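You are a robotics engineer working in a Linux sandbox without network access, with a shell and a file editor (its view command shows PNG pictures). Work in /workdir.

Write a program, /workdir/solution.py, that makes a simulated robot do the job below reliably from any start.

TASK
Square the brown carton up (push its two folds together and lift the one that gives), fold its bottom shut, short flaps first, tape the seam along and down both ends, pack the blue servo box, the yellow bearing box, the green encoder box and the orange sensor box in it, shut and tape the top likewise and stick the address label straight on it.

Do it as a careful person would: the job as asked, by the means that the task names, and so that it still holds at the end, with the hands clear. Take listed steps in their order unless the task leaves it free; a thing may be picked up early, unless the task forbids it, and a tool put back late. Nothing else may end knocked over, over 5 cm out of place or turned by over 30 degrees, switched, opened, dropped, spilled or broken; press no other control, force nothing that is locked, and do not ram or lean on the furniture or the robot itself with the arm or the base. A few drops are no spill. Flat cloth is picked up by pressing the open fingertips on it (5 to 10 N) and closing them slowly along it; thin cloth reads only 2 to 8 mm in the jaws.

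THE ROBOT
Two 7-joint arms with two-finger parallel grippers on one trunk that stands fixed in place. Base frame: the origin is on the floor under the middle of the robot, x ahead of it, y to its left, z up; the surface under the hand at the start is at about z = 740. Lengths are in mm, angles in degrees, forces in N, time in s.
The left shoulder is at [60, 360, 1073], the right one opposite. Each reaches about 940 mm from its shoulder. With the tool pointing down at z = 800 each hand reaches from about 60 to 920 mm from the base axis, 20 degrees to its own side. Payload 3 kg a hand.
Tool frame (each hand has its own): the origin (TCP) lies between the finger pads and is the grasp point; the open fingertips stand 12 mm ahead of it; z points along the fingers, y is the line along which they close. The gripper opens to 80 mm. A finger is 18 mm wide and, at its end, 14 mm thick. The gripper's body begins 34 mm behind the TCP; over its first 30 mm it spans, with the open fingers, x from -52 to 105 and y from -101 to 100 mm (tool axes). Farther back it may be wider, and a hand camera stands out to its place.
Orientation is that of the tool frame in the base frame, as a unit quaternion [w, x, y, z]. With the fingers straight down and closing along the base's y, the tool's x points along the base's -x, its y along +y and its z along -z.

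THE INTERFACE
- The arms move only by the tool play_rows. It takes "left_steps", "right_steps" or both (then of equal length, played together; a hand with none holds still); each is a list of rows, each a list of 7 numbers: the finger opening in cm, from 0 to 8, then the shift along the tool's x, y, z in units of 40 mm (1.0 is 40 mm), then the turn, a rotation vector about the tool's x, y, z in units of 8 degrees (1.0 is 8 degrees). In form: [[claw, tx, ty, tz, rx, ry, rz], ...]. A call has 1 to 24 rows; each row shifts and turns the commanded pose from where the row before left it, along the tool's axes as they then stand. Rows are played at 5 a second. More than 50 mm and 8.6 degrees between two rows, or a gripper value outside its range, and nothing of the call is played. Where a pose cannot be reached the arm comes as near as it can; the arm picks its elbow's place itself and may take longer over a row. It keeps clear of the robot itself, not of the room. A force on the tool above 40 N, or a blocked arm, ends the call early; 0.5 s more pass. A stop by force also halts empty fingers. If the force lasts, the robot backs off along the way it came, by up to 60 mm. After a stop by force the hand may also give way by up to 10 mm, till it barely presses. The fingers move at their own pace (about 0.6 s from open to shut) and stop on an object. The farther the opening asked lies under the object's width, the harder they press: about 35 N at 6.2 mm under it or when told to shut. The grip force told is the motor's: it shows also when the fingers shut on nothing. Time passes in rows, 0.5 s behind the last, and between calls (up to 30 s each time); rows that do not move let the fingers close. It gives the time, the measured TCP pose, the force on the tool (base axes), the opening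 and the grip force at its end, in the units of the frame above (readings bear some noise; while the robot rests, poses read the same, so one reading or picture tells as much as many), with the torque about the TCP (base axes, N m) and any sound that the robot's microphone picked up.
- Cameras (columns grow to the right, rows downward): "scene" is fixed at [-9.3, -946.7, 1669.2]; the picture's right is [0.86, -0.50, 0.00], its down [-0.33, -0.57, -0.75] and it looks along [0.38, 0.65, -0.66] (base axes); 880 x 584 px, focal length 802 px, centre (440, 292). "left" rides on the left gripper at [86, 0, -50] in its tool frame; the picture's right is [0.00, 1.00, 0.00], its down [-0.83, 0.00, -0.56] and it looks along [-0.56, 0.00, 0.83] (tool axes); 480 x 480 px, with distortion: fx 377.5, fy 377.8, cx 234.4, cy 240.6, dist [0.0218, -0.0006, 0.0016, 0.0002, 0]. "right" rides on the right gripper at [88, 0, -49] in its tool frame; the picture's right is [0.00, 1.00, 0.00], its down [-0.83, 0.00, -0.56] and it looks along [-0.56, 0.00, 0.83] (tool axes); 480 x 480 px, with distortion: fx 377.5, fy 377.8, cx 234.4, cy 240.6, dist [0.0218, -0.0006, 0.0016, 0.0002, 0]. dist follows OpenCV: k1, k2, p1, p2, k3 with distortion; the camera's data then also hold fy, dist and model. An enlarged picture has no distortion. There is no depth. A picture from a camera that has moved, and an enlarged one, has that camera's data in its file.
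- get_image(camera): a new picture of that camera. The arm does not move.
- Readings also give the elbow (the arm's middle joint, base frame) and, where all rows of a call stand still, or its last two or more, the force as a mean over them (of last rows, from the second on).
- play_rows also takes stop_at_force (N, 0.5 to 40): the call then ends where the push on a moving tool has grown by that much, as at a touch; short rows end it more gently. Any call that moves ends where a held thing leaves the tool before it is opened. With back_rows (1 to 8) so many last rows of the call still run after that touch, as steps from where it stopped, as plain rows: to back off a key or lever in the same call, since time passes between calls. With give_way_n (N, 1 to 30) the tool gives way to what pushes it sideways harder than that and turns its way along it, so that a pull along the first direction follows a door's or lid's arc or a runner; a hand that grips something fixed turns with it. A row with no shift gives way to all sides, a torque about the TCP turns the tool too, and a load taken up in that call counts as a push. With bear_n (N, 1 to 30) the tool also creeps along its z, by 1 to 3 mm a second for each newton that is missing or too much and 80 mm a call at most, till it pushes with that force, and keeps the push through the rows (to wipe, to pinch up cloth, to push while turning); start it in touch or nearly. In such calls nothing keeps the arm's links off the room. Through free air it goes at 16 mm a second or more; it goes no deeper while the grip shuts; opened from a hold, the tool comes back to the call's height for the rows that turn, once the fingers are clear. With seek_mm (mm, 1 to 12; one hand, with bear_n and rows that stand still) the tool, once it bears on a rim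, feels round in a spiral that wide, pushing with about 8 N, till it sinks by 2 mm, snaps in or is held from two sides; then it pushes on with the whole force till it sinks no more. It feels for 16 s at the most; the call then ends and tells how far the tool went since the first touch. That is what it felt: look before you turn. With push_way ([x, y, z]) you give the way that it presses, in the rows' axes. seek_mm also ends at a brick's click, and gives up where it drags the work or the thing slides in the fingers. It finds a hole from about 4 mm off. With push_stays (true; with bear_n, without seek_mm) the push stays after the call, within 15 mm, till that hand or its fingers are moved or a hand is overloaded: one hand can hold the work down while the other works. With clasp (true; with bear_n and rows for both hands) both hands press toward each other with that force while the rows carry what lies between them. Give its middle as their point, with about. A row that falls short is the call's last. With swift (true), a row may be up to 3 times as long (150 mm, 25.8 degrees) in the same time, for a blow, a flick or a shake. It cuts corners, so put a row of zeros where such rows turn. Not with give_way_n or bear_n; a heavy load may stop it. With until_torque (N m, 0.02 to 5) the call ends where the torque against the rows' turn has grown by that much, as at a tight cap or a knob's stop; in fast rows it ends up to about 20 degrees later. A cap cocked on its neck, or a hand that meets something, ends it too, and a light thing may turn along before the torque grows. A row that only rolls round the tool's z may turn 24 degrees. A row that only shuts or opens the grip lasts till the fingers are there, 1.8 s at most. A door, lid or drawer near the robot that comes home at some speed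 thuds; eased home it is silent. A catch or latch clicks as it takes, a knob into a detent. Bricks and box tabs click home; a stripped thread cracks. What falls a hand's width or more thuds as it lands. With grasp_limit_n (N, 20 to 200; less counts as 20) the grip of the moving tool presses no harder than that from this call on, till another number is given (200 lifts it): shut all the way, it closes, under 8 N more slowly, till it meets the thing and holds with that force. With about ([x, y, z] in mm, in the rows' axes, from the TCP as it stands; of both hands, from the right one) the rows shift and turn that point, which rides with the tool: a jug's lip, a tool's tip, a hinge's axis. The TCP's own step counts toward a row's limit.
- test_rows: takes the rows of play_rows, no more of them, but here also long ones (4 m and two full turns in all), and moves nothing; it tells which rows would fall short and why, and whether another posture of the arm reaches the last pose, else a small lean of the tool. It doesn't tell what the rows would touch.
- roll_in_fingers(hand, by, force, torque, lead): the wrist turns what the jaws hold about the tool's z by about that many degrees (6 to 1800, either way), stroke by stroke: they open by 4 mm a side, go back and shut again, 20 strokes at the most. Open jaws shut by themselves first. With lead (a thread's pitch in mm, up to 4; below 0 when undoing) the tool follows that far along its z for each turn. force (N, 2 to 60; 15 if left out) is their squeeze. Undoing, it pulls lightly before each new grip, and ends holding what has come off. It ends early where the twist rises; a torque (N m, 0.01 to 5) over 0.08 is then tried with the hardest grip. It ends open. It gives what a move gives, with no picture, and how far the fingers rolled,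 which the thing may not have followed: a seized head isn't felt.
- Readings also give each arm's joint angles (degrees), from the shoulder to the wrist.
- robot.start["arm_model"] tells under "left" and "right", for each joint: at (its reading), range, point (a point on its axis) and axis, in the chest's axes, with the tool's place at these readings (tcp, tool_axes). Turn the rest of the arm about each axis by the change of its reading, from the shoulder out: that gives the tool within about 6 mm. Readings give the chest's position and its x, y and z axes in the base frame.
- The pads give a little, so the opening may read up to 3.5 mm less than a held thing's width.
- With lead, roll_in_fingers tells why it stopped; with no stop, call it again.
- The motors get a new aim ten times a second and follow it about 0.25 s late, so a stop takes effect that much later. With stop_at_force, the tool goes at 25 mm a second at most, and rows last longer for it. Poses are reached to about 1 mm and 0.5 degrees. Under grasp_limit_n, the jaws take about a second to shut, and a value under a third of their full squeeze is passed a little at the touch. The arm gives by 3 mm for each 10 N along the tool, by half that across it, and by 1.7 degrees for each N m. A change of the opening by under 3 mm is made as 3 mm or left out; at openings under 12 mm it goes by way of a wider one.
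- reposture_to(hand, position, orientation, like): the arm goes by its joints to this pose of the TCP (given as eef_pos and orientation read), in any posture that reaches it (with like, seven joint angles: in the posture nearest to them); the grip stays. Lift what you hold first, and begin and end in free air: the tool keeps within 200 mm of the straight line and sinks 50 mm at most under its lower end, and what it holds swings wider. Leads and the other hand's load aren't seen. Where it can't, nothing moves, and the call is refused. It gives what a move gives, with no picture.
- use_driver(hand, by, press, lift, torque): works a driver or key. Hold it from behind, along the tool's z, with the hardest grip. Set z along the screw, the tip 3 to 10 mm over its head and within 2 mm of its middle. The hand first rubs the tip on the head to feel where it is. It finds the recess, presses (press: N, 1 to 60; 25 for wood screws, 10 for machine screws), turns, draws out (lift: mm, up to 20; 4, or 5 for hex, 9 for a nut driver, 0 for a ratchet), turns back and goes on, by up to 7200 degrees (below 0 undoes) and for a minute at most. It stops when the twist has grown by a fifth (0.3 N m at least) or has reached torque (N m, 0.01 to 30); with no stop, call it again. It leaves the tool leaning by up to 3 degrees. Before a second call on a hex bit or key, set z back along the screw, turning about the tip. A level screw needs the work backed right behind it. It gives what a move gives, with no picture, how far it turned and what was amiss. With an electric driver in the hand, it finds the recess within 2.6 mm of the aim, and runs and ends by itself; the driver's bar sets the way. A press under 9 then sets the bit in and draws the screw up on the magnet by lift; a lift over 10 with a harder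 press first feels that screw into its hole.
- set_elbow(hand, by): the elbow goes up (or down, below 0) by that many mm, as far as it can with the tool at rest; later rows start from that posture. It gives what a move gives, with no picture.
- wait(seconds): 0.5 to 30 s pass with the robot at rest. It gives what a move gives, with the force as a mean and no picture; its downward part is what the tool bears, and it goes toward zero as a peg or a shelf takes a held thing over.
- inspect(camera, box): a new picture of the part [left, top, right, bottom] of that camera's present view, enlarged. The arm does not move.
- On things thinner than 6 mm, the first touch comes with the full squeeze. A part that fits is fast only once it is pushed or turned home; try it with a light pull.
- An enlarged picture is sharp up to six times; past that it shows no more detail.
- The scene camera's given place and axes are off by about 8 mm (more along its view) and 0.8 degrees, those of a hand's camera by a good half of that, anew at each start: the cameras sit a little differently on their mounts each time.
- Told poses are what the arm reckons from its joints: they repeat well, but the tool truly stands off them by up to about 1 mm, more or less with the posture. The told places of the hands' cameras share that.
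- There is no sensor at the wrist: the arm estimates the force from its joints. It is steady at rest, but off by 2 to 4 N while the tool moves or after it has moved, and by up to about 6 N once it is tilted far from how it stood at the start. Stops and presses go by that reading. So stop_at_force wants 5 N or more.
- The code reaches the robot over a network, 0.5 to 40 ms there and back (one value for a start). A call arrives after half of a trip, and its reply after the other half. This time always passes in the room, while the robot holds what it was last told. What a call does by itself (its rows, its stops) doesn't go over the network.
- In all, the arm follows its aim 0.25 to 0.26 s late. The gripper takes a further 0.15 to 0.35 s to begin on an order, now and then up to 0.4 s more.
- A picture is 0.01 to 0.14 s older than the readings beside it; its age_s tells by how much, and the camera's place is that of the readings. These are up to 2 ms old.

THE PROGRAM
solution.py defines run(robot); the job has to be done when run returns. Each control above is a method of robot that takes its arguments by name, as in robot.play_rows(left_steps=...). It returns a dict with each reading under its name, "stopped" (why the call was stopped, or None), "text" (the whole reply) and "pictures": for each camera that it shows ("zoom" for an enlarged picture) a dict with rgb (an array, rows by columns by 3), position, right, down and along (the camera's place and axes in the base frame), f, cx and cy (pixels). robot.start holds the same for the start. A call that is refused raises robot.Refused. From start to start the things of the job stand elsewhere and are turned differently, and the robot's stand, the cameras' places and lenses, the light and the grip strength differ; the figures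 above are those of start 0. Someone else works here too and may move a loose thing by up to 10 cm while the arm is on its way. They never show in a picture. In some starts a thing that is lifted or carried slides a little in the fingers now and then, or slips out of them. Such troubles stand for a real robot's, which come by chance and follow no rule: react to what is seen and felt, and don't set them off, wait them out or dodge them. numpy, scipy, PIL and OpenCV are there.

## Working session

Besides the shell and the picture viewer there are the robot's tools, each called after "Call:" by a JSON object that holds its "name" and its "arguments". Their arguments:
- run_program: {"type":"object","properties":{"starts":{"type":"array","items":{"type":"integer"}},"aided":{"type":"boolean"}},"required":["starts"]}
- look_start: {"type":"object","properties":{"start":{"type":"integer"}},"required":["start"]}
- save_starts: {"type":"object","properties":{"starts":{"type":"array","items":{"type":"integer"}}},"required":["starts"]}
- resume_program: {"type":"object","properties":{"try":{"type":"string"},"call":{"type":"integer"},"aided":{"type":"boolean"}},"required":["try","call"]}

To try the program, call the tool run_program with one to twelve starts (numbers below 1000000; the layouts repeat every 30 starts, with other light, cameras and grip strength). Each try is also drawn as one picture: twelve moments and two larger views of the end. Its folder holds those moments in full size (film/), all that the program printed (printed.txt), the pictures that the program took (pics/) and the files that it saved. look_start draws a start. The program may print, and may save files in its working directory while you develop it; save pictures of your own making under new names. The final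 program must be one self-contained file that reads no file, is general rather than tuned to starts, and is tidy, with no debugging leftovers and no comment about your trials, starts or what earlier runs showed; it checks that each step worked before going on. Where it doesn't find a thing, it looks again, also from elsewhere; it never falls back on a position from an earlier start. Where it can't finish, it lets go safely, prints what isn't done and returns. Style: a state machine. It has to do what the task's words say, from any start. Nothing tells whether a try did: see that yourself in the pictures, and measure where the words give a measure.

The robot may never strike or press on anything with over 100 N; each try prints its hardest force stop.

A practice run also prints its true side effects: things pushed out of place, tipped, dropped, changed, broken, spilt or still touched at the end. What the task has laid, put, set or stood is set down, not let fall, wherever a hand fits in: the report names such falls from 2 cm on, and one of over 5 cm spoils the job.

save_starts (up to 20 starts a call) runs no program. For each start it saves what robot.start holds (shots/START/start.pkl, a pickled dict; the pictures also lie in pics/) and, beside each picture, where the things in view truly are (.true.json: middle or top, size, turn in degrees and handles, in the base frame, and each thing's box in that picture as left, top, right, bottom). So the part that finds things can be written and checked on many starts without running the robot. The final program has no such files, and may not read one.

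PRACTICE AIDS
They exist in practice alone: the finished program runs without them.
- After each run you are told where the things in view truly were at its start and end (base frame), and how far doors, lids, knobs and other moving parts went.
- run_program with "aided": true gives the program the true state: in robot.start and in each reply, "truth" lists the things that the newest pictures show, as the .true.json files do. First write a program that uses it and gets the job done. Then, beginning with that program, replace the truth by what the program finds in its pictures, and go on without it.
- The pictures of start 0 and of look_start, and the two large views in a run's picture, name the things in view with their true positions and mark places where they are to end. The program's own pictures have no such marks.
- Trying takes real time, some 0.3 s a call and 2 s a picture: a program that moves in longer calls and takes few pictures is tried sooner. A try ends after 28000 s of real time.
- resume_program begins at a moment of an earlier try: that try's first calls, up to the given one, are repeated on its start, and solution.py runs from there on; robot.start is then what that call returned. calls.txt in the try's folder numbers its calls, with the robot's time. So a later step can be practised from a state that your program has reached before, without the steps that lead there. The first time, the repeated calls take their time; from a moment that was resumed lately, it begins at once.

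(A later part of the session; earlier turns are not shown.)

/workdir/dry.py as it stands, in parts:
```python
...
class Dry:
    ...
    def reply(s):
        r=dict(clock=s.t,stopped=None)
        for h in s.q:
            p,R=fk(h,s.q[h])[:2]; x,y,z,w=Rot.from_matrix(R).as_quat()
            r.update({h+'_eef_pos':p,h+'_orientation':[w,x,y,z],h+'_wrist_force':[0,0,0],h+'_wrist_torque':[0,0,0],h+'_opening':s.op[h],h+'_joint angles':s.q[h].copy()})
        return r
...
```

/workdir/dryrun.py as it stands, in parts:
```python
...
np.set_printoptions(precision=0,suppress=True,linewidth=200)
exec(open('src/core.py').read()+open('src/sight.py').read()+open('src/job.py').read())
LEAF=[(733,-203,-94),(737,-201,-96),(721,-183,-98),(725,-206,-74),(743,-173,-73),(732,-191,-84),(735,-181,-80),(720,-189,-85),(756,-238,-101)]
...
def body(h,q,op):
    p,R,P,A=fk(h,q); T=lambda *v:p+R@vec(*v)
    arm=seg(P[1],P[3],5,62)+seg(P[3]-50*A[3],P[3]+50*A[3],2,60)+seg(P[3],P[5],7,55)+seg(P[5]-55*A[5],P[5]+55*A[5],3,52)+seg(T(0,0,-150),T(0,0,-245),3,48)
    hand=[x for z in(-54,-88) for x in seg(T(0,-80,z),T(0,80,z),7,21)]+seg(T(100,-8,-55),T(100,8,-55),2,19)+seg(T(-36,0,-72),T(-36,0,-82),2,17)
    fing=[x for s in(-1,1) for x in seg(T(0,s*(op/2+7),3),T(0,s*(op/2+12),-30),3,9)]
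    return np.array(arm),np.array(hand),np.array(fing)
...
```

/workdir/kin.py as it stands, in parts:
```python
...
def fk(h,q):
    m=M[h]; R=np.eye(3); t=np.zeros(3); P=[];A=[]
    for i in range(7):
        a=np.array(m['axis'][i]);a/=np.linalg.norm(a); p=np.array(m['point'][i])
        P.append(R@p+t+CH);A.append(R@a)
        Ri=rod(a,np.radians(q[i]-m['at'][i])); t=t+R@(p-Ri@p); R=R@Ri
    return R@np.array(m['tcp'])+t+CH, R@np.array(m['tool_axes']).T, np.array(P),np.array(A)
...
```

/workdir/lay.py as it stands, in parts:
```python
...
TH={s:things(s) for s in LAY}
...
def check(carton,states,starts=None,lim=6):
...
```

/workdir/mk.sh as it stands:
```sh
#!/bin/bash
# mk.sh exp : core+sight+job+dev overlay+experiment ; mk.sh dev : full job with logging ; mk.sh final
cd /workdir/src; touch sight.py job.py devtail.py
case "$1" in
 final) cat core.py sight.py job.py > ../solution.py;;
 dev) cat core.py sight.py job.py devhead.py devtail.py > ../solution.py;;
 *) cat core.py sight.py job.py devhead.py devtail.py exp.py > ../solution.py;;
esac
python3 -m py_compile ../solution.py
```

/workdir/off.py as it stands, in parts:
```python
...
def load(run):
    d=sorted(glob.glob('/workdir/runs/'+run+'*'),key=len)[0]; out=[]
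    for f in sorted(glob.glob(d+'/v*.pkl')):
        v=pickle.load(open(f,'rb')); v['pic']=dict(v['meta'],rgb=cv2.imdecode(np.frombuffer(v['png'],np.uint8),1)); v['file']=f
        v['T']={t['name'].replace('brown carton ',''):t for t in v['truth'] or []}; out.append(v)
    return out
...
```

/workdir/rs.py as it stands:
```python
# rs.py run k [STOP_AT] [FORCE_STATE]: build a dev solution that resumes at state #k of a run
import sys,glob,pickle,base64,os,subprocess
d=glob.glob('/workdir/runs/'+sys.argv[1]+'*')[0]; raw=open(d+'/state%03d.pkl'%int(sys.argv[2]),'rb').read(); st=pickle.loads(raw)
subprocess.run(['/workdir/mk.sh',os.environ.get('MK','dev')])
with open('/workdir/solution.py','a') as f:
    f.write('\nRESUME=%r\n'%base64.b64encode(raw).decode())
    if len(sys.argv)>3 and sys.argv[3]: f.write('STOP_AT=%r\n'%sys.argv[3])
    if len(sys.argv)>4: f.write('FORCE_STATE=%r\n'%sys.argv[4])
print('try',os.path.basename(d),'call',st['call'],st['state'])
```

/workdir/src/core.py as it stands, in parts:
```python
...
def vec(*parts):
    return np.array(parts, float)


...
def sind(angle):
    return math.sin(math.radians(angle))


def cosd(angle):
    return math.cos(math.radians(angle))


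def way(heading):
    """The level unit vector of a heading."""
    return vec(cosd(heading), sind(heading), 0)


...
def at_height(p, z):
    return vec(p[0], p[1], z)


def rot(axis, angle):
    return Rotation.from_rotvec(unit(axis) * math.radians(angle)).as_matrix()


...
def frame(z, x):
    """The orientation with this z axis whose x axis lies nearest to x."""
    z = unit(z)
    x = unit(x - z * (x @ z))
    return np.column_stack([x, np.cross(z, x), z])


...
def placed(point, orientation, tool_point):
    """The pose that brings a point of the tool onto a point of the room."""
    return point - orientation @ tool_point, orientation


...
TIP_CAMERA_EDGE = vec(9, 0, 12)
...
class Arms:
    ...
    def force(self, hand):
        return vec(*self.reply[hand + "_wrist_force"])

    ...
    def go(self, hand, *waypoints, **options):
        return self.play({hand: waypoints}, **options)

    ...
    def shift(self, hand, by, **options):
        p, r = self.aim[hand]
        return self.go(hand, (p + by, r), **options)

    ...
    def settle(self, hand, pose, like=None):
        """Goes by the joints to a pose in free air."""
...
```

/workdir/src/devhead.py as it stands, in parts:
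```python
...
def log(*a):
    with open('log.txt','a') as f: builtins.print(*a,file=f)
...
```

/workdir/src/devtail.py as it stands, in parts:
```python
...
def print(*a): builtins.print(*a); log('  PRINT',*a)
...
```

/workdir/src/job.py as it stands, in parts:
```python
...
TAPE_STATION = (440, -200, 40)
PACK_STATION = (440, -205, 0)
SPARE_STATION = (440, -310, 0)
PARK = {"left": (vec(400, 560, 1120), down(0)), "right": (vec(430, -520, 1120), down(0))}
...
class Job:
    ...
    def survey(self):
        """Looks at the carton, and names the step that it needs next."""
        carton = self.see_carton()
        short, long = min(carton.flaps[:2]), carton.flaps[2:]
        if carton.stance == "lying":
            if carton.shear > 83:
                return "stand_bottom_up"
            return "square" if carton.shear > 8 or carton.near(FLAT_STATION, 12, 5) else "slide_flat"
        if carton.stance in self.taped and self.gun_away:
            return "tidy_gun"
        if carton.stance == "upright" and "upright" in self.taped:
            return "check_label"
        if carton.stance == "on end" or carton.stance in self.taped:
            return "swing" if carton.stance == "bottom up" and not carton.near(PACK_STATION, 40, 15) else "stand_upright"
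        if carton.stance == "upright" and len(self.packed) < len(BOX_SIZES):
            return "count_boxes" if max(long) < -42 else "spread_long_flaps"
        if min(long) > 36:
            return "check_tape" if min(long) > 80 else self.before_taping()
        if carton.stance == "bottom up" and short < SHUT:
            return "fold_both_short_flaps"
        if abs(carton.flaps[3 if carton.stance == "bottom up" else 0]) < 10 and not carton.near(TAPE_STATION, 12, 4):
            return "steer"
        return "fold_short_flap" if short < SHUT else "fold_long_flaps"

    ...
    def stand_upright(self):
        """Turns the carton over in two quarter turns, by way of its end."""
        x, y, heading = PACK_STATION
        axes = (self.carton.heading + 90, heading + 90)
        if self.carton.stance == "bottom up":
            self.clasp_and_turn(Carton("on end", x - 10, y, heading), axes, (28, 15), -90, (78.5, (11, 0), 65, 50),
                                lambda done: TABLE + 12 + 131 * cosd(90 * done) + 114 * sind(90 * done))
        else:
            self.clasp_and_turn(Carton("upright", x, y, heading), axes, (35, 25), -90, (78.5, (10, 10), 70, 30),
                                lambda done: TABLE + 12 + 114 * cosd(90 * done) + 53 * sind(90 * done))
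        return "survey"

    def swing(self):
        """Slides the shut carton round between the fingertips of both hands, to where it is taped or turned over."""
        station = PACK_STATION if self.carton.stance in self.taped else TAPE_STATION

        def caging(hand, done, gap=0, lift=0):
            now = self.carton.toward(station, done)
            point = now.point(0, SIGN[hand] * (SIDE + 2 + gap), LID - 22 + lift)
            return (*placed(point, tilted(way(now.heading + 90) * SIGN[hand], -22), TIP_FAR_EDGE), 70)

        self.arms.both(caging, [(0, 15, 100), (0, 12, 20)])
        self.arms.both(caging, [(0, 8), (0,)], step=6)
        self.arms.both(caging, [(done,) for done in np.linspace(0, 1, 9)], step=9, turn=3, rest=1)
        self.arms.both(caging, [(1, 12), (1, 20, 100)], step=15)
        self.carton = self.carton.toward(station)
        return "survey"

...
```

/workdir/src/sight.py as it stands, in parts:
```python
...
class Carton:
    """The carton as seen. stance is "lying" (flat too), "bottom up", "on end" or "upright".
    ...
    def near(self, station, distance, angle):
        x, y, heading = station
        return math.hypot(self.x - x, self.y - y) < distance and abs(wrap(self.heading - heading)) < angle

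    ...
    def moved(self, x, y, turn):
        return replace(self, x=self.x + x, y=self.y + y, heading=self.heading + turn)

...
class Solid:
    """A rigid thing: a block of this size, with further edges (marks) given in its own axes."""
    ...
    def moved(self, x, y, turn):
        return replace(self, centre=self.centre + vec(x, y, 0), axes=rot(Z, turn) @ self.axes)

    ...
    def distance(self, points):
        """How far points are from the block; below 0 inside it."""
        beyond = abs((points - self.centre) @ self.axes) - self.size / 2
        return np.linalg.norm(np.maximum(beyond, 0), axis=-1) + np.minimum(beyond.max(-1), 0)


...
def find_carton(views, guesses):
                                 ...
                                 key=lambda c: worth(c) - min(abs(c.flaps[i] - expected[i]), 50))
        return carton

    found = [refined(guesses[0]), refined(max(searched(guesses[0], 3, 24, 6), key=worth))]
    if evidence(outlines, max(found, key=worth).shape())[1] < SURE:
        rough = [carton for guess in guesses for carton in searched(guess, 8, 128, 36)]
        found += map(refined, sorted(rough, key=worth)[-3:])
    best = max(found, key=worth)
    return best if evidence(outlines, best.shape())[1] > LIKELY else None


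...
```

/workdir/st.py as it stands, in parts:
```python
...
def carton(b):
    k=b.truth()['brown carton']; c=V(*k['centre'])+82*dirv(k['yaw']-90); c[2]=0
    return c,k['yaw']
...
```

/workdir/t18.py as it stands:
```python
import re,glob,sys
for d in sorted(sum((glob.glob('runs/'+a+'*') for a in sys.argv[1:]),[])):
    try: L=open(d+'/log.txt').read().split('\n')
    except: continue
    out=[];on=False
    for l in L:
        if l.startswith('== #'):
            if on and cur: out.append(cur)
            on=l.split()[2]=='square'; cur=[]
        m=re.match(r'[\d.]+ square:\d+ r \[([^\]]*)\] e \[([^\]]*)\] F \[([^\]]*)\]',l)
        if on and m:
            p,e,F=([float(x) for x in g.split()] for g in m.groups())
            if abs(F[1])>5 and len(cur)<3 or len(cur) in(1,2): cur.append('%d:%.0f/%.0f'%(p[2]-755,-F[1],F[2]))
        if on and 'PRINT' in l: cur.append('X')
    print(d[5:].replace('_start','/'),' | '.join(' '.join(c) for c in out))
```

```bash
cd /workdir; awk '/^== #/{st=$3} (st=="stand_upright"&&/clasp_and_turn/||/CARTON/&&/bottom up/||/^== #/){print}' runs/072_start16/log.txt | sed 's/clasp_and_turn://; s/op [0-9.]*//' | grep -B2 -A5 -m1 "== .* stand_upright" | cut -c1-170; for f in runs/06[456]*/log.txt runs/072*/log.txt; do echo -n "$(echo $f | sed 's/runs.//; s/_start/\//; s/.log.txt//') "; awk '/^== #/{st=$3} (st=="stand_upright"&&/clasp_and_turn/&&/ l \[.* 88[0-9]\]/){print; exit}' $f | sed 's/.*l \[/[/; s/ e \[.*\] F/ F/; s/ op.*//' | tr -s ' ' | tr '\n' ';'; done | cut -c1-3000
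```

```text
== #25 survey t=433 call 193 cpu 53
  CARTON v35 seen bottom up 440.4 -206.2 h-0.2 s90 [90, 90, 90, 90] 0.62 | true bottom up 442.0 -204.5 h0.3 s90 [90, 91, 90, 90] | 2s
== #26 stand_upright t=439 call 197 cpu 55
445.0 974 Sl [ 463  -64 1073] e [-0.2  0.5  0.4] F [-3.9  0.3 -0.3]  q [14, 6, 16, 131, 100, 72, 108]
450.9 974 Sr [ 460 -347 1072] e [0.2 0.2 0.5] F [ 3.8  3.2 -3.1]  q [-22, 1, -8, 139, 67, 108, 101]
452.6 975 l [462 -99 898] e [0. 0. 0.] F [-2.8  0.1 -1.7]  q [17, 32, 17, 123, 104, 69, 88]
452.6 975 r [ 460 -313  894] e [0. 0. 0.] F [ 2.9  4.3 -1.9]  q [-17, 26, -6, 136, 69, 99, 80]
== #27 recover t=453 call 202 cpu 55
064/1 [467 -99 883] F [-2.9 1.5 -3.4];064/12 [468 -98 883] F [ 0.1 -1.8 2.8];064/14 [466 -99 883] F [-0.1 2.2 2. ];064/15 [471 -99 883] F [-4.6 -1.7 -0.7];064/17 [464 -98 883] F [-0.6 -1.1 3. ];064/18 [463 -99 883] F [-0.1 -6. -3.2];064/19 [473 -99 883] F [-0.4 1.8 3. ];064/2 [ 459 -100 883] F [-3. 2.9 -0.3];064/20 064/21 [ 472 -101 883] F [-2.1 0.1 1.4];064/22 064/23 [470 -99 883] F [-1.5 -1.5 2.9];065/17 [464 -97 883] F [-1.2 1.6 2.8];065/2 [467 -99 883] F [-2.9 2.4 1.1];065/20 [468 -97 883] F [ 2.2 3.5 -0.9];065/22 [468 -99 883] F [ 0.3 -2.1 2.1];065/24 [464 -97 883] F [4.1 2. 0.8];065/25 [472 -99 883] F [-2.6 0.7 -2.2];065/26 065/27 [468 -99 883] F [-1. 3.2 3.5];065/28 [474 -98 883] F [ 0.5 -2.3 2.1];065/29 066/16 066/26 [ 469 -101 883] F [ 1.3 -3.7 1.2];066/28 [468 -97 883] F [-0.4 -1.2 2.3];066/29 [ 472 -101 883] F [ 0. 4.2 -1.4];066/3 [ 471 -100 883] F [-1.1 -1.4 0.1];066/34 [466 -98 883] F [ 1.3 2.9 -4.6];066/35 [471 -99 883] F [-1. -1.1 0.8];066/36 [466 -97 883] F [-0.3 2.6 -0.2];066/37 [467 -99 883] F [-1. 2.1 -0.3];066/38 [ 467 -100 883] F [0.2 1.3 2.2];072/16 [ 464 -100 883] F [-7.6 -2.2 19.5];072/34 [465 -98 883] F [ 1.1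 3.5 -3.5];072/35 [ 473 -100 883] F [-1.1 -1.2 1.1];072/37 [468 -99 883] F [-1.2 3.8 -0.7];072/39 [ 466 -100 883] F [0.1 1.6 0.4];072/40 [463 -98 883] F [1. 1.8 3.4];072/41 [470 -98 883] F [-1.3 -0.7 -2.6];072/42 [473 -98 883] F [-3.8 2.7 4.2];072/43 [ 466 -101 883] F [-1.5 -4.1 0.3];072/44 
```

```bash
cd /workdir; cat > t20.py <<'E'
import sys; sys.argv=[sys.argv[0],'none']
from dryrun import *
import pickle
LAY=pickle.load(open('layouts.pkl','rb'))
t=LAY[16]['label feeder']; print(t)
F=Solid(vec(*t['centre']),rot(Z,t['yaw']),vec(*t['size']),[])
q=vec(18,32,17,122,103,66,88)
p,R,P,A=fk('left',q); print(p,R.round(2).tolist()); 
for i in (3,4,5,6): print(i,P[i],A[i].round(2).tolist())
for n,S in zip(('arm','hand','fing'),body('left',q,50)):
    d=F.distance(S[:,:3])-S[:,3]; i=d.argmin(); print(n,i,S[i],d[i])
print(sorted((round(LAY[s]['label feeder']['centre'][1]),round(LAY[s]['label feeder']['centre'][0]),round(LAY[s]['label feeder']['yaw']),s) for s in LAY)[:8])
E
python3 t20.py
```

```text
{'name': 'label feeder', 'centre': [566.0, 81.0, 777.0], 'size': [120.0, 118.0, 75.0], 'yaw': -80.0, 'tilt': 0, 'foot_top_z': [740.0, 815.0], 'box': [-14, 51, 188, 260]}
[ 459. -107.  893.] [[0.87, -0.45, -0.18], [-0.22, -0.03, -0.97], [0.44, 0.89, -0.13]]
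3 [ 275.  265. 1299.] [0.53, 0.83, -0.15]
4 [460.  91. 999.] [-0.31, 0.36, 0.88]
5 [460.  91. 999.] [-0.89, 0.22, -0.4]
6 [477. -10. 905.] [0.18, 0.97, 0.13]
arm 17 [486.  39. 912.  48.] 52.921702647061835
hand 7 [511. -19. 833.  21.] 15.217366476366578
fing 2 [481. -77. 864.   9.] 98.76753331598009Traceback (most recent call last):
  File "/workdir/t20.py", line 12, in <module>
    print(sorted((round(LAY[s]['label feeder']['centre'][1]),round(LAY[s]['label feeder']['centre'][0]),round(LAY[s]['label feeder']['yaw']),s) for s in LAY)[:8])
          ~~~~~~^^^^^^^^^^^^^^^^^^^^^^^^^^^^^^^^^^^^^^^^^^^^^^^^^^^^^^^^^^^^^^^^^^^^^^^^^^^^^^^^^^^^^^^^^^^^^^^^^^^^^^^^^^^^^^^^^^^^^^^^^^^^^^^^^^^^^^^^^^^^^
  File "/workdir/t20.py", line 12, in <genexpr>
    print(sorted((round(LAY[s]['label feeder']['centre'][1]),round(LAY[s]['label feeder']['centre'][0]),round(LAY[s]['label feeder']['yaw']),s) for s in LAY)[:8])
                        ~~~~~~^^^^^^^^^^^^^^^^
KeyError: 'label feeder'
```

```bash
cd /workdir; cat > t20.py <<'E'
import sys
from lay import *
import lay
from dry import fk
q=vec(18,32,17,122,103,66,88); p,R=fk('left',q)[:2]; p=vec(462.2,-103.2,889.9)
F=TH[16]['feeder']
for z in (-34,-70,-90,-105,-120):
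    print(z,[round(F.distance(p+R@vec(x,-100,z))) for x in(-30,-20,0,20,30)],[round(F.distance(p+R@vec(x,100,z))) for x in(-30,-20,0,20,30)])
lay.BODY=np.array([(x,y,z) for x in(-25,25) for y in range(-100,101,10) for z in(-34,-70,-105)]+[(x,y,-36) for x in range(20,106,10) for y in(-18,18)])
def chk(label):
    print(label)
    for st,c in (('bottom up',Carton('bottom up',PACK_STATION[0],PACK_STATION[1],0)),('on end',Carton('on end',PACK_STATION[0]-12,PACK_STATION[1],0))):
        for k,v in check(c,['stand_upright'],lim=14).items(): print('   ',st,*k,v)
chk('now')
for ps in ((430,-205,0),(430,-212,0),(440,-215,0)):
    lay.PACK_STATION=PACK_STATION=ps; chk(ps)
E
python3 t20.py | cut -c1-220
```

```text
-34 [78, 77, 79, 84, 88] [212, 212, 212, 213, 215]
-70 [44, 42, 44, 51, 55] [202, 201, 201, 203, 205]
-90 [27, 23, 25, 33, 37] [198, 198, 198, 200, 201]
-105 [18, 10, 11, 20, 25] [197, 196, 196, 198, 200]
-120 [13, 4, 2, 11, 17] [196, 195, 196, 198, 200]
now
    on end stand_ l feed {16: 11}
(430, -205, 0)
    on end stand_ l feed {16: 9}
(430, -212, 0)
    on end stand_ r roll {11: 14}
(440, -215, 0)
    bottom up stand_ r roll {11: 13}
    on end stand_ r roll {11: 7}
```

```bash
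cd /workdir; cat > t20.py <<'E'
import sys
from lay import *
import lay
lay.BODY=np.array([(x,y,z) for x in(-22,22) for y in range(-100,101,10) for z in(-34,-70,-100,-122)]+[(x,y,-36) for x in range(20,106,10) for y in(-18,18)])
def chk(x,y):
    lay.PACK_STATION=(x+10,y,0); out=[]
    for st,c in (('bottom up',Carton('bottom up',x,y,0)),('on end',Carton('on end',x-2,y,0))):
        for k,v in check(c,['stand_upright'],lim=22).items(): out.append('%s %s %s %s'%(st[:3],*k[1:],sorted((d,s) for s,d in v.items())[:2]))
    print((x,y),*out)
for ps in ((440,-205),(430,-205),(420,-205),(420,-212),(430,-212),(410,-205)): chk(*ps)
for k,v in check(Carton('lying',440,-266,-90,90),['stand_bottom_up'],lim=22).items(): print(*k,sorted((d,s) for s,d in v.items())[:3])
E
python3 t20.py | cut -c1-260
```

```text
(440, -205) bot l labe [(15, 16)] bot l feed [(0, 16), (12, 29)] bot r roll [(6, 11), (18, 1)] on  l oran [(7, 26), (9, 18)] on  l labe [(13, 16)] on  l feed [(-3, 16), (11, 29)] on  r roll [(2, 11), (19, 23)]
(430, -205) bot l labe [(14, 16)] bot l feed [(-2, 16), (17, 22)] bot r roll [(10, 11), (15, 1)] on  l oran [(10, 12), (10, 18)] on  l labe [(12, 16)] on  l feed [(-5, 16), (18, 22)] on  r roll [(2, 11), (18, 1)]
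(420, -205) bot l labe [(15, 16)] bot l feed [(-3, 16), (22, 22)] bot r roll [(9, 11), (16, 1)] on  l oran [(11, 12), (12, 18)] on  l labe [(17, 16)] on  l feed [(-4, 16), (19, 22)] on  r roll [(4, 11), (14, 1)]
(420, -212) bot l labe [(21, 16)] bot l feed [(3, 16)] bot r roll [(6, 11), (9, 1)] on  l oran [(17, 26), (18, 12)] on  l feed [(-1, 16)] on  r roll [(-2, 11), (8, 1)]
(430, -212) bot l labe [(21, 16)] bot l feed [(5, 16)] bot r roll [(4, 11), (8, 1)] on  l oran [(14, 26), (16, 18)] on  l labe [(19, 16)] on  l feed [(1, 16)] on  r roll [(-3, 11), (11, 21)]
(410, -205) bot l labe [(19, 16)] bot l feed [(2, 16)] bot r roll [(9, 11), (16, 1)] on  l oran [(12, 12), (13, 16)] on  l yell [(21, 12), (22, 18)] on  l feed [(6, 16), (19, 22)] on  r roll [(8, 11), (12, 1)]
stand_ l feed [(-13, 16), (-3, 22), (12, 2)]
stand_ l labe [(5, 16), (16, 29), (20, 17)]
stand_ l yell [(18, 26), (22, 18)]
stand_ r roll [(-7, 1), (-7, 11), (-7, 12)]
```

```bash
cd /workdir; ls runs/072_start16 | grep -v -E "^(v|c|state)[0-9]+.pkl" ; ls runs/072_start16/film | head -20; sed -n 200,204p runs/072_start16/calls.txt | cut -c1-400; grep -n "== #.* stand_upright" runs/072_start16/log.txt; cat t8.py
```

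```text
calls.txt
film
film.png
log.txt
pics
printed.txt
solution.py
00_0s.png
01_49s.png
02_88s.png
03_156s.png
04_229s.png
05_326s.png
06_455s.png
07_626s.png
08_836s.png
09_1036s.png
10_1211s.png
11_1386s.png
200 445.0 s reposture_to
201 450.9 s reposture_to
202 452.6 s play_rows
203 454.6 s wait
204 455.8 s play_rows
245:== #26 stand_upright t=439 call 197 cpu 55
266:== #29 stand_upright t=479 call 213 cpu 56
287:== #32 stand_upright t=517 call 229 cpu 58
308:== #35 stand_upright t=556 call 245 cpu 60
329:== #37 stand_upright t=595 call 260 cpu 62
from off import *
vs={int(v['file'][-7:-4]):v for v in load(sys.argv[1])}
show([np.ascontiguousarray(np.rot90(vs[int(n)]['pic']['rgb'],2)) for n in sys.argv[2:]],4,330 if len(sys.argv)>4 else 480)
```

```bash
cd /workdir; cat > src/exp.py <<'E'
def experiment(job,state):
    arms=job.arms; c=job.carton
    def pose(tilt,roll,z,dx=0,dy=0):
        axis=way(c.heading+90); inward=-axis
        middle=at_height(c.centre,z)+np.cross(axis,Z)*28+Z*15+vec(dx,dy,0)
        r=rot(axis,roll)@frame(inward*cosd(tilt)-Z*sind(tilt),Z)
        return (*placed(middle-inward*(78.5+20),r,TIP_CAMERA_EDGE),50)
    arms.settle('right',PARK['right'])
    arms.settle('left',pose(11,65,1060),[15,5,20,135,115,70,85])
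    for tilt,roll,dx in ((11,65,0),(11,55,0),(11,75,0),(3,65,0),(18,65,0),(11,65,-20)):
        arms.go('left',pose(tilt,roll,930,dx),rest=2); T0=vec(*arms.reply['left_wrist_torque']); F0=arms.force('left')
        hit=arms.go('left',pose(tilt,roll,845,dx),step=5,stop_at_force=10)
        arms.shift('left',-Z*3,step=2,rest=3)
        log('  RES',tilt,roll,dx,hit,arms.pose('left')[0],arms.force('left')-F0,(vec(*arms.reply['left_wrist_torque'])-T0)*1000)
        if (tilt,roll,dx)==(11,65,0): job.arms.robot.inspect(camera='scene',box=[250,100,550,300])
        arms.go('left',pose(tilt,roll,930,dx))
E
MK=exp python3 rs.py 072_start16 26
```

```text
try 072_start16 call 197 stand_upright
```

Call:
{"name": "resume_program", "arguments": {"try": "072_start16", "call": 197, "aided": true}}

```text
start 16: the program ran to its end; ended at 490 s after 27 calls; force stops 0; side effects: none; picture: runs/073_start16/film.png
truly, at the start (base frame, mm): blue servo box middle [424.0, 152.0, 769.0], turned -91.0 degrees; brown carton inside top [392.0, -145.0, 823.0], turned -98.0 degrees; yellow bearing box middle [423.0, 57.0, 763.0], turned -91.0 degrees; green encoder box middle [338.0, 153.0, 766.0], turned -91.0 degrees; orange sensor box middle [337.0, 58.0, 767.0], turned -91.0 degrees; address label middle [521.0, 72.0, 815.0], turned -80.0 degrees; label feeder middle [566.0, 81.0, 777.0], turned -80.0 degrees; brown carton back top flap middle [503.0, -323.0, 751.0], turned to 0.0 degrees (shut 90.0, open 0.0); brown carton back wall middle [413.0, -310.0, 751.0], turned to 178.0 degrees (shut 90.0, open 0.0); brown carton front top flap middle [526.0, -165.0, 742.0], turned to 0.0 degrees (shut 90.0, open 0.0); brown carton left top flap middle [527.0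, -135.0, 748.0], turned to 0.0 degrees (shut 90.0, open 0.0); brown carton left wall middle [440.0, -122.0, 748.0], turned to 2.0 degrees (shut 90.0, open 0.0); brown carton back bottom flap middle [322.0, -297.0, 751.0], turned to 0.0 degrees (shut 90.0, open 0.0); brown carton front bottom flap middle [346.0, -139.0, 742.0], turned to 0.0 degrees (shut 90.0, open 0.0); brown carton left bottom flap middle [354.0, -110.0, 748.0], turned to 0.0 degrees (shut 90.0, open 0.0); picking board middle [376.0, 107.0, 744.0], turned -91.0 degrees
truly, at the end (base frame, mm): brown carton middle [443.0, -123.0, 871.0], turned -180.0 degrees; blue servo box middle [424.0, 152.0, 769.0], turned -91.0 degrees; brown carton inside top [443.0, -204.0, 916.0], turned -180.0 degrees; yellow bearing box middle [423.0, 57.0, 763.0], turned -91.0 degrees; green encoder box middle [338.0, 153.0, 766.0], turned -91.0 degrees; orange sensor box middle [337.0, 58.0, 767.0], turned -91.0 degrees; address label middle [521.0, 72.0, 815.0], turned -80.0 degrees; brown carton front bottom flap middle [443.0, -163.0, 922.0], turned to 90.3 degrees (shut 90.0, open 0.0); brown carton left bottom flap middle [513.0, -204.0, 918.0], turned to 90.1 degrees (shut 90.0, open 0.0); brown carton right bottom flap middle [371.0, -205.0, 917.0], turned to 91.3 degrees (shut 90.0, open 0.0); brown carton back bottom flap middle [442.0, -246.0, 922.0], turned to 90.2 degrees (shut 90.0, open 0.0); brown carton front top flap middle [443.0, -123.0, 780.0], turned to 0.2 degrees (shut 90.0, open 0.0); brown carton left wall middle [554.0, -204.0, 871.0], turned to 89.4 degrees (shut 90.0, open 0.0); brown carton right wall middle [330.0, -205.0, 871.0], turned to 89.4 degrees (shut 90.0, open 0.0); brown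 carton back wall middle [442.0, -286.0, 871.0], turned to 90.6 degrees (shut 90.0, open 0.0); brown carton left top flap middle [554.0, -204.0, 784.0], turned to -0.0 degrees (shut 90.0, open 0.0)
truly, parts that move: brown carton back top flap turns from 90 (shut) to 0 (open) degrees: 0 at the start, -0.4 to 1.7 on the way, 0.7 at the end; brown carton back wall turns from 90 (shut) to 0 (open) degrees: 178 at the start, 45 to 178 on the way, 90.6 at the end; brown carton front top flap turns from 90 (shut) to 0 (open) degrees: 0 at the start, -0.7 to 0.9 on the way, 0.2 at the end; brown carton left top flap turns from 90 (shut) to 0 (open) degrees: 0 at the start, 0 to 0 on the way, -0 at the end; brown carton left wall turns from 90 (shut) to 0 (open) degrees: 2 at the start, 2 to 135 on the way, 89.4 at the end; brown carton back bottom flap turns from 90 (shut) to 0 (open) degrees: 0 at the start, 0 to 90.3 on the way, 90.2 at the end; brown carton front bottom flap turns from 90 (shut) to 0 (open) degrees: 0 at the start, 0 to 90.3 on the way, 90.3 at the end; brown carton left bottom flap turns from 90 (shut) to 0 (open) degrees: 0 at the start, 0 to 150.2 on the way, 90.1 at the end
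```

```bash
cd /workdir; grep RES runs/073_start16/log.txt; ls runs/073_start16/pics | tail -2
```

```text
  RES 11 65 0 True [461.9 -95.4 896.8] [-2.8 -1.   4.3] [ 520. -370.  300.]
  RES 11 55 0 True [463.9 -95.2 887.1] [-1.6 -1.1  5.4] [ 460. -330.   80.]
  RES 11 75 0 False [461.7 -93.4 855.7] [-1.3  0.4  1. ] [130. -40. 240.]
  RES 3 65 0 False [460.6 -94.2 854.4] [-0.6 -0.9  0.6] [130. -40. 180.]
  RES 18 65 0 True [463.9 -93.5 893.5] [-0.6  0.5  4.7] [ 510. -330.  -20.]
  RES 11 65 -20 False [442.3 -94.3 854.7] [-0.3 -0.2 -0.4] [100. -80.  50.]
241_zoom.json
241_zoom.png
```

```bash
cd /workdir; python3 - <<'E'
p='src/job.py'; s=open(p).read()
def rep(a,b):
    global s
    assert s.count(a)==1,(s.count(a),a)
    s=s.replace(a,b)
rep("PACK_STATION = (440, -205, 0)\n","TURN_STATION = (424, -206, 0)\nPACK_STATION = (440, -205, 0)\n")
rep('not carton.near(PACK_STATION, 40, 15) else "stand_upright"','not carton.near(TURN_STATION, 25, 10) else "stand_upright"')
rep('''        x, y, heading = PACK_STATION
        axes = (self.carton.heading + 90, heading + 90)
''','''        axes = (self.carton.heading + 90, 90)
''')
rep('Carton("on end", x - 10, y, heading)','Carton("on end", *TURN_STATION).moved(-8, 0, 0)')
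rep('Carton("upright", x, y, heading), axes','Carton("upright", *PACK_STATION), axes')
rep("station = PACK_STATION if self.carton.stance in self.taped","station = TURN_STATION if self.carton.stance in self.taped")
open(p,'w').write(s)
E
python3 dryrun.py 2>&1 | sed -n '/== swing/,/== spread/p' | cut -c1-140; grep -E "GUN|take_gun:11(4[3-9])" runs/072_start44/log.txt | cut -c1-170 | head -12; python3 t8.py 072_start44 $(grep GUN runs/072_start44/log.txt | sed -n 2,3p | sed 's/.*GUN v\([0-9]*\).*/\1/' | while read n; do echo $((n-1)) $n; done)
```

```text
== swing t=308
== stand_upright t=323
  clasp_and_turn:976 l [ 446. -100.  883.] q [17, 33, 18, 124, 105, 69, 86] feed=13
== stand_upright t=358
  clasp_and_turn:975 Sl [ 445.  -64. 1067.] q [13, 5, 18, 134, 103, 72, 110] lim=9
  clasp_and_turn:976 l [ 445. -100.  877.] q [17, 34, 17, 124, 106, 70, 89] board=12
  clasp_and_turn:980 r [ 417. -297.  834.] q [-19, 26, -2, 145, 72, 84, -12] gun=12
  clasp_and_turn:984 l [ 417. -113.  821.] q [25, 36, 15, 128, 127, 63, -13] board=7
  clasp_and_turn:984 r [ 417. -297.  821.] q [-19, 29, -2, 144, 72, 84, -13] gun=0
  clasp_and_turn:985 l [ 417. -102.  821.] q [24, 35, 15, 130, 127, 64, -13] board=7
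  clasp_and_turn:985 r [ 417. -308.  821.] q [-20, 29, -3, 143, 71, 84, -13] gun=0
== spread_long_flaps t=393
  GUN v32 [ 371.5 -533.7  769. ] h-21.6 tilt 0 0.79 | true (array([ 370.9, -532.3,  769. ]), -22.0, 0)
438.4 take_gun:1143 r [ 420 -553  769] e [-0.7 -0.1  0.3] F [ 1.1 -1.1  1.3] op 41.6 q [-36, 23, -5, 150, -62, -6, 44]
440.1 take_gun:1145 Gr [ 420 -553  769] e [-0.9 -0.   0.4] F [-1.7 -2.2  1.8] op 21.8 gf 38.9 q [-36, 22, -5, 151, -62, -6, 44]
443.1 take_gun:1148 r [ 529 -596  919] e [-0.6 -0.1 -0.2] F [ 0.4 -3.1 -1.4] op 21.8 q [-52, 45, 36, 85, -20, 109, 10]
444.9 take_gun:1149 r [ 529 -596 1062] e [0. 0. 0.] F [ 1.2 -0.7  1.7] op 0.0 q [-52, 37, 38, 76, -16, 124, 8]
  GUN v37 None  | true (array([ 483. , -395.5,  767. ]), -61.0, 176)
  GUN v39 None  | true (array([ 483. , -395.5,  767. ]), -61.0, 176)
  GUN v41 None  | true (array([ 483. , -395.5,  767. ]), -61.0, 176)
  GUN v45 None  | true (array([ 483. , -395.5,  767. ]), -61.0, 176)
  GUN v47 None  | true (array([ 483. , -395.5,  767. ]), -61.0, 176)
  GUN v49 None  | true (array([ 483. , -395.5,  767. ]), -61.0, 176)
  GUN v53 None  | true (array([ 483. , -395.5,  767. ]), -61.0, 176)
```

View /workdir/m.png

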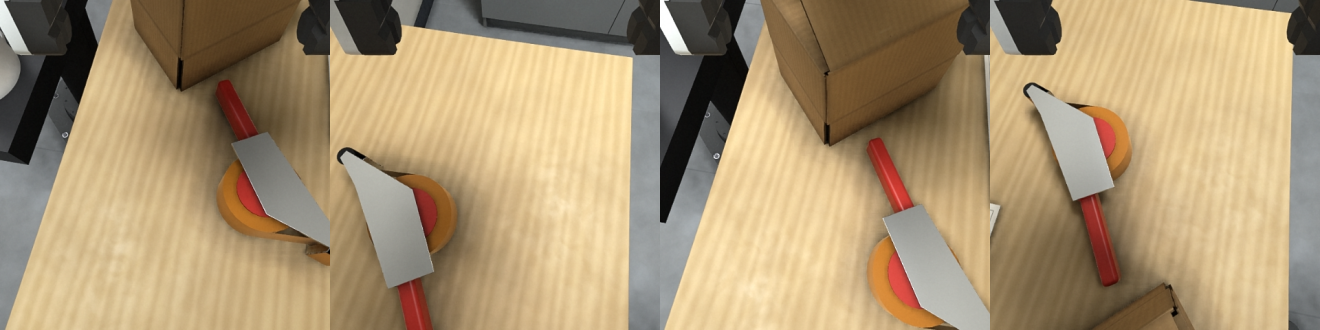

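```bash
cd /workdir; sed -i 's/return best if evidence(outlines, best.shape())\[1\] > LIKELY else None/return best if evidence(outlines, best.shape())[1] > (SURE + LIKELY) \/ 2 else None/' src/sight.py; ./mk.sh dev; echo "MAX_RECOVER=12" >> solution.py
```

```text
(no output)
```

Call:
{"name": "run_program", "arguments": {"starts": [45,46,47,48,49,50,51,52,53,54,55,56], "aided": true}}

```text
start 45: the program ran to its end; ended at 686 s after 341 calls; force stops 0; side effects: none; picture: runs/074_start45/film.png
truly, at the start (base frame, mm): brown carton middle [430.0, -119.0, 742.0], turned -90.0 degrees; blue servo box middle [444.0, 180.0, 769.0], turned -89.0 degrees; brown carton inside top [385.0, -119.0, 823.0], turned -90.0 degrees; yellow bearing box middle [444.0, 85.0, 763.0], turned -89.0 degrees; green encoder box middle [358.0, 179.0, 766.0], turned -89.0 degrees; orange sensor box middle [358.0, 84.0, 767.0], turned -89.0 degrees; address label middle [539.0, 134.0, 815.0], turned -79.0 degrees; label feeder middle [584.0, 143.0, 777.0], turned -79.0 degrees; picking board middle [396.0, 135.0, 744.0], turned -89.0 degrees; carton leaflet middle [743.0, -173.0, 873.0], turned -73.0 degrees; brown carton back top flap middle [521.0, -279.0, 751.0], turned to 0.0 degrees (shut 90.0, open 0.0); brown carton back wall middle [429.0, -279.0, 751.0], turned to 178.0 degrees (shut 90.0, open 0.0); brown carton left top flap middle [517.0, -89.0, 748.0], turned to 0.0 degrees (shut 90.0, open 0.0); brown carton front top flap middle [521.0, -119.0, 742.0], turned to 0.0 degrees (shut 90.0, open 0.0); brown carton left wall middle [430.0, -89.0, 748.0], turned to 2.0 degrees (shut 90.0, open 0.0); brown carton left bottom flap middle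 [342.0, -89.0, 748.0], turned to 0.0 degrees (shut 90.0, open 0.0)
truly, at the end (base frame, mm): brown carton middle [389.0, -138.0, 871.0], turned -140.0 degrees; blue servo box middle [444.0, 180.0, 769.0], turned -89.0 degrees; yellow bearing box middle [444.0, 85.0, 763.0], turned -89.0 degrees; green encoder box middle [358.0, 179.0, 766.0], turned -89.0 degrees; orange sensor box middle [358.0, 84.0, 767.0], turned -89.0 degrees; address label middle [539.0, 134.0, 815.0], turned -79.0 degrees; brown carton back bottom flap middle [474.0, -239.0, 947.0], turned to 51.7 degrees (shut 90.0, open 0.0); brown carton right bottom flap middle [387.0, -247.0, 917.0], turned to 91.2 degrees (shut 90.0, open 0.0); brown carton right wall middle [356.0, -273.0, 871.0], turned to 90.0 degrees (shut 90.0, open 0.0); brown carton back wall middle [494.0, -264.0, 871.0], turned to 90.0 degrees (shut 90.0, open 0.0); red tape gun middle [587.0, -490.0, 767.0], turned -71.0 degrees; brown carton front bottom flap middle [410.0, -163.0, 947.0], turned to 51.4 degrees (shut 90.0, open 0.0); brown carton left bottom flap middle [496.0, -155.0, 918.0], turned to 90.4 degrees (shut 90.0, open 0.0); brown carton right top flap middle [356.0, -273.0, 784.0], turned to 0.0 degrees (shut 90.0, open 0.0); brown carton back top flap middle [494.0, -263.0, 780.0], turned to 0.7 degrees (shut 90.0, open 0.0)
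truly, parts that move: brown carton back top flap turns from 90 (shut) to 0 (open) degrees: 0 at the start, -0.2 to 0.9 on the way, 0.7 at the end; brown carton back wall turns from 90 (shut) to 0 (open) degrees: 178 at the start, 45 to 178 on the way, 90 at the end; brown carton left top flap turns from 90 (shut) to 0 (open) degrees: 0 at the start, 0 to 0 on the way, -0 at the end; brown carton front top flap turns from 90 (shut) to 0 (open) degrees: 0 at the start, 0 to 0.8 on the way, 0.3 at the end; brown carton left wall turns from 90 (shut) to 0 (open) degrees: 2 at the start, 2 to 135 on the way, 90 at the end; brown carton left bottom flap turns from 90 (shut) to 0 (open) degrees: 0 at the start, 0 to 151.2 on the way, 90.4 at the end; brown carton back bottom flap turns from 90 (shut) to 0 (open) degrees: 0 at the start, 0 to 90.3 on the way, 51.7 at the end; brown carton right bottom flap turns from 90 (shut) to 0 (open) degrees: -0 at the start, -0 to 152.5 on the way, 91.2 at the end
take_gun: stopped in row 8 (right hand): the held thing left the tool; the commanded pose is now the measured one
take_gun: the tape gun is not to be seen
take_gun: the tape gun is not to be seen
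take_gun: the tape gun is not to be seen
take_gun: the tape gun is not to be seen
take_gun: the tape gun is not to be seen
take_gun: the tape gun is not to be seen
take_gun: the tape gun is not to be seen
Gave up at 'take_gun'. Not done: shutting and taping the bottom, packing the green box, packing the blue box, packing the orange box, packing the yellow box, shutting and taping the top, the label.

start 46: the program ran to its end; ended at 1312 s after 604 calls; force stops 1, the hardest at 40 N; side effects: none; picture: runs/074_start46/film.png
truly, at the start (base frame, mm): brown carton middle [436.0, -152.0, 742.0], turned -98.0 degrees; blue servo box middle [424.0, 152.0, 769.0], turned -91.0 degrees; brown carton inside top [392.0, -145.0, 823.0], turned -98.0 degrees; yellow bearing box middle [423.0, 57.0, 763.0], turned -91.0 degrees; green encoder box middle [338.0, 153.0, 766.0], turned -91.0 degrees; orange sensor box middle [337.0, 58.0, 767.0], turned -91.0 degrees; address label middle [521.0, 73.0, 815.0], turned -80.0 degrees; label feeder middle [566.0, 81.0, 777.0], turned -80.0 degrees; brown carton back top flap middle [503.0, -323.0, 751.0], turned to 0.0 degrees (shut 90.0, open 0.0); picking board middle [376.0, 107.0, 744.0], turned -91.0 degrees; brown carton right top flap middle [495.0, -352.0, 745.0], turned to -0.0 degrees (shut 90.0, open 0.0); carton leaflet middle [780.0, -199.0, 873.0], turned -97.0 degrees; brown carton front top flap middle [526.0, -165.0, 742.0], turned to 0.0 degrees (shut 90.0, open 0.0); brown carton back wall middle [413.0, -310.0, 751.0], turned to 178.0 degrees (shut 90.0, open 0.0); brown carton left top flap middle [527.0, -135.0, 748.0], turned to 0.0 degrees (shut 90.0, open 0.0); brown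 carton right wall middle [409.0, -340.0, 745.0], turned to 2.0 degrees (shut 90.0, open 0.0)
truly, at the end (base frame, mm): brown carton middle [386.0, -134.0, 792.0], turned 39.0 degrees; address label middle [472.0, -242.0, 845.0], turned 129.0 degrees; red tape gun middle [464.0, -547.0, 769.0], turned 14.0 degrees; green hose plug middle [406.0, 492.0, 756.0], turned 0.0 degrees; blue hose plug middle [365.0, 492.0, 756.0], turned 0.0 degrees; red hose plug middle [447.0, 492.0, 756.0], turned 0.0 degrees; yellow hose plug middle [324.0, 492.0, 756.0], turned 0.0 degrees; brown carton left top flap middle [383.0, -241.0, 839.0], turned to 90.4 degrees (shut 90.0, open 0.0); brown carton back top flap middle [465.0, -228.0, 843.0], turned to 90.2 degrees (shut 90.0, open 0.0); hose board middle [380.0, 720.0, 744.0], turned -90.0 degrees; brown carton left wall middle [352.0, -268.0, 792.0], turned to 89.4 degrees (shut 90.0, open 0.0); brown carton back wall middle [491.0, -259.0, 792.0], turned to 90.6 degrees (shut 90.0, open 0.0); air test panel middle [563.0, 720.0, 761.0], turned -90.0 degrees
truly, parts that move: brown carton back top flap turns from 90 (shut) to 0 (open) degrees: 0 at the start, -94.3 to 90.3 on the way, 90.2 at the end; brown carton right top flap turns from 90 (shut) to 0 (open) degrees: -0 at the start, -0.6 to 152.3 on the way, 90.5 at the end; brown carton front top flap turns from 90 (shut) to 0 (open) degrees: 0 at the start, -93.9 to 90.3 on the way, 90.3 at the end; brown carton back wall turns from 90 (shut) to 0 (open) degrees: 178 at the start, 45 to 178 on the way, 90.6 at the end; brown carton left top flap turns from 90 (shut) to 0 (open) degrees: 0 at the start, 0 to 152.1 on the way, 90.4 at the end; brown carton right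 wall turns from 90 (shut) to 0 (open) degrees: 2 at the start, 2 to 135 on the way, 89.4 at the end; brown carton right bottom flap turns from 90 (shut) to 0 (open) degrees: -0 at the start, -0 to 152.2 on the way, 89.7 at the end; brown carton back bottom flap turns from 90 (shut) to 0 (open) degrees: 0 at the start, -0.1 to 90.3 on the way, 90 at the end
stand_upright: stopped in row 5 (left hand): the force on the tool passed its limit at 40 N (the readings are from after the stop); the commanded pose is now the measured one
pick_box: stopped in row 4 (right hand): the held thing left the tool; the commanded pose is now the measured one
The carton is packed, taped and labelled.

start 47: the program ran to its end; ended at 1190 s after 549 calls; force stops 0; side effects: none; picture: runs/074_start47/film.png
truly, at the start (base frame, mm): blue servo box middle [438.0, 165.0, 769.0], turned -103.0 degrees; brown carton inside top [361.0, -139.0, 823.0], turned -88.0 degrees; yellow bearing box middle [417.0, 73.0, 763.0], turned -103.0 degrees; green encoder box middle [354.0, 184.0, 766.0], turned -103.0 degrees; orange sensor box middle [333.0, 91.0, 767.0], turned -103.0 degrees; address label middle [568.0, 90.0, 815.0], turned -83.0 degrees; brown carton back top flap middle [502.0, -294.0, 751.0], turned to 0.0 degrees (shut 90.0, open 0.0); carton leaflet middle [768.0, -201.0, 873.0], turned -89.0 degrees; brown carton back wall middle [411.0, -297.0, 751.0], turned to 178.0 degrees (shut 90.0, open 0.0); label feeder middle [613.0, 95.0, 777.0], turned -83.0 degrees; brown carton front top flap middle [496.0, -134.0, 742.0], turned to 0.0 degrees (shut 90.0, open 0.0); brown carton left top flap middle [491.0, -104.0, 748.0], turned to 0.0 degrees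 (shut 90.0, open 0.0); red tape gun middle [434.0, -544.0, 769.0], turned 17.0 degrees; picking board middle [381.0, 132.0, 744.0], turned -103.0 degrees; brown carton back bottom flap middle [319.0, -300.0, 751.0], turned to 0.0 degrees (shut 90.0, open 0.0); brown carton left wall middle [404.0, -107.0, 748.0], turned to 2.0 degrees (shut 90.0, open 0.0)
truly, at the end (base frame, mm): brown carton middle [387.0, -135.0, 792.0], turned 40.0 degrees; address label middle [475.0, -238.0, 845.0], turned 131.0 degrees; red tape gun middle [434.0, -544.0, 769.0], turned 17.0 degrees; green hose plug middle [406.0, 492.0, 756.0], turned 0.0 degrees; blue hose plug middle [365.0, 492.0, 756.0], turned 0.0 degrees; red hose plug middle [447.0, 492.0, 756.0], turned 0.0 degrees; yellow hose plug middle [324.0, 492.0, 756.0], turned 0.0 degrees; brown carton left top flap middle [386.0, -243.0, 839.0], turned to 90.4 degrees (shut 90.0, open 0.0); brown carton back top flap middle [468.0, -228.0, 843.0], turned to 90.2 degrees (shut 90.0, open 0.0); hose board middle [380.0, 720.0, 744.0], turned -90.0 degrees; brown carton left wall middle [356.0, -269.0, 792.0], turned to 89.2 degrees (shut 90.0, open 0.0); brown carton back wall middle [495.0, -259.0, 792.0], turned to 90.8 degrees (shut 90.0, open 0.0); air test panel middle [563.0, 720.0, 761.0], turned -90.0 degrees; brown carton front top flap middle [414.0, -166.0, 843.0], turned to 90.3 degrees (shut 90.0, open 0.0)
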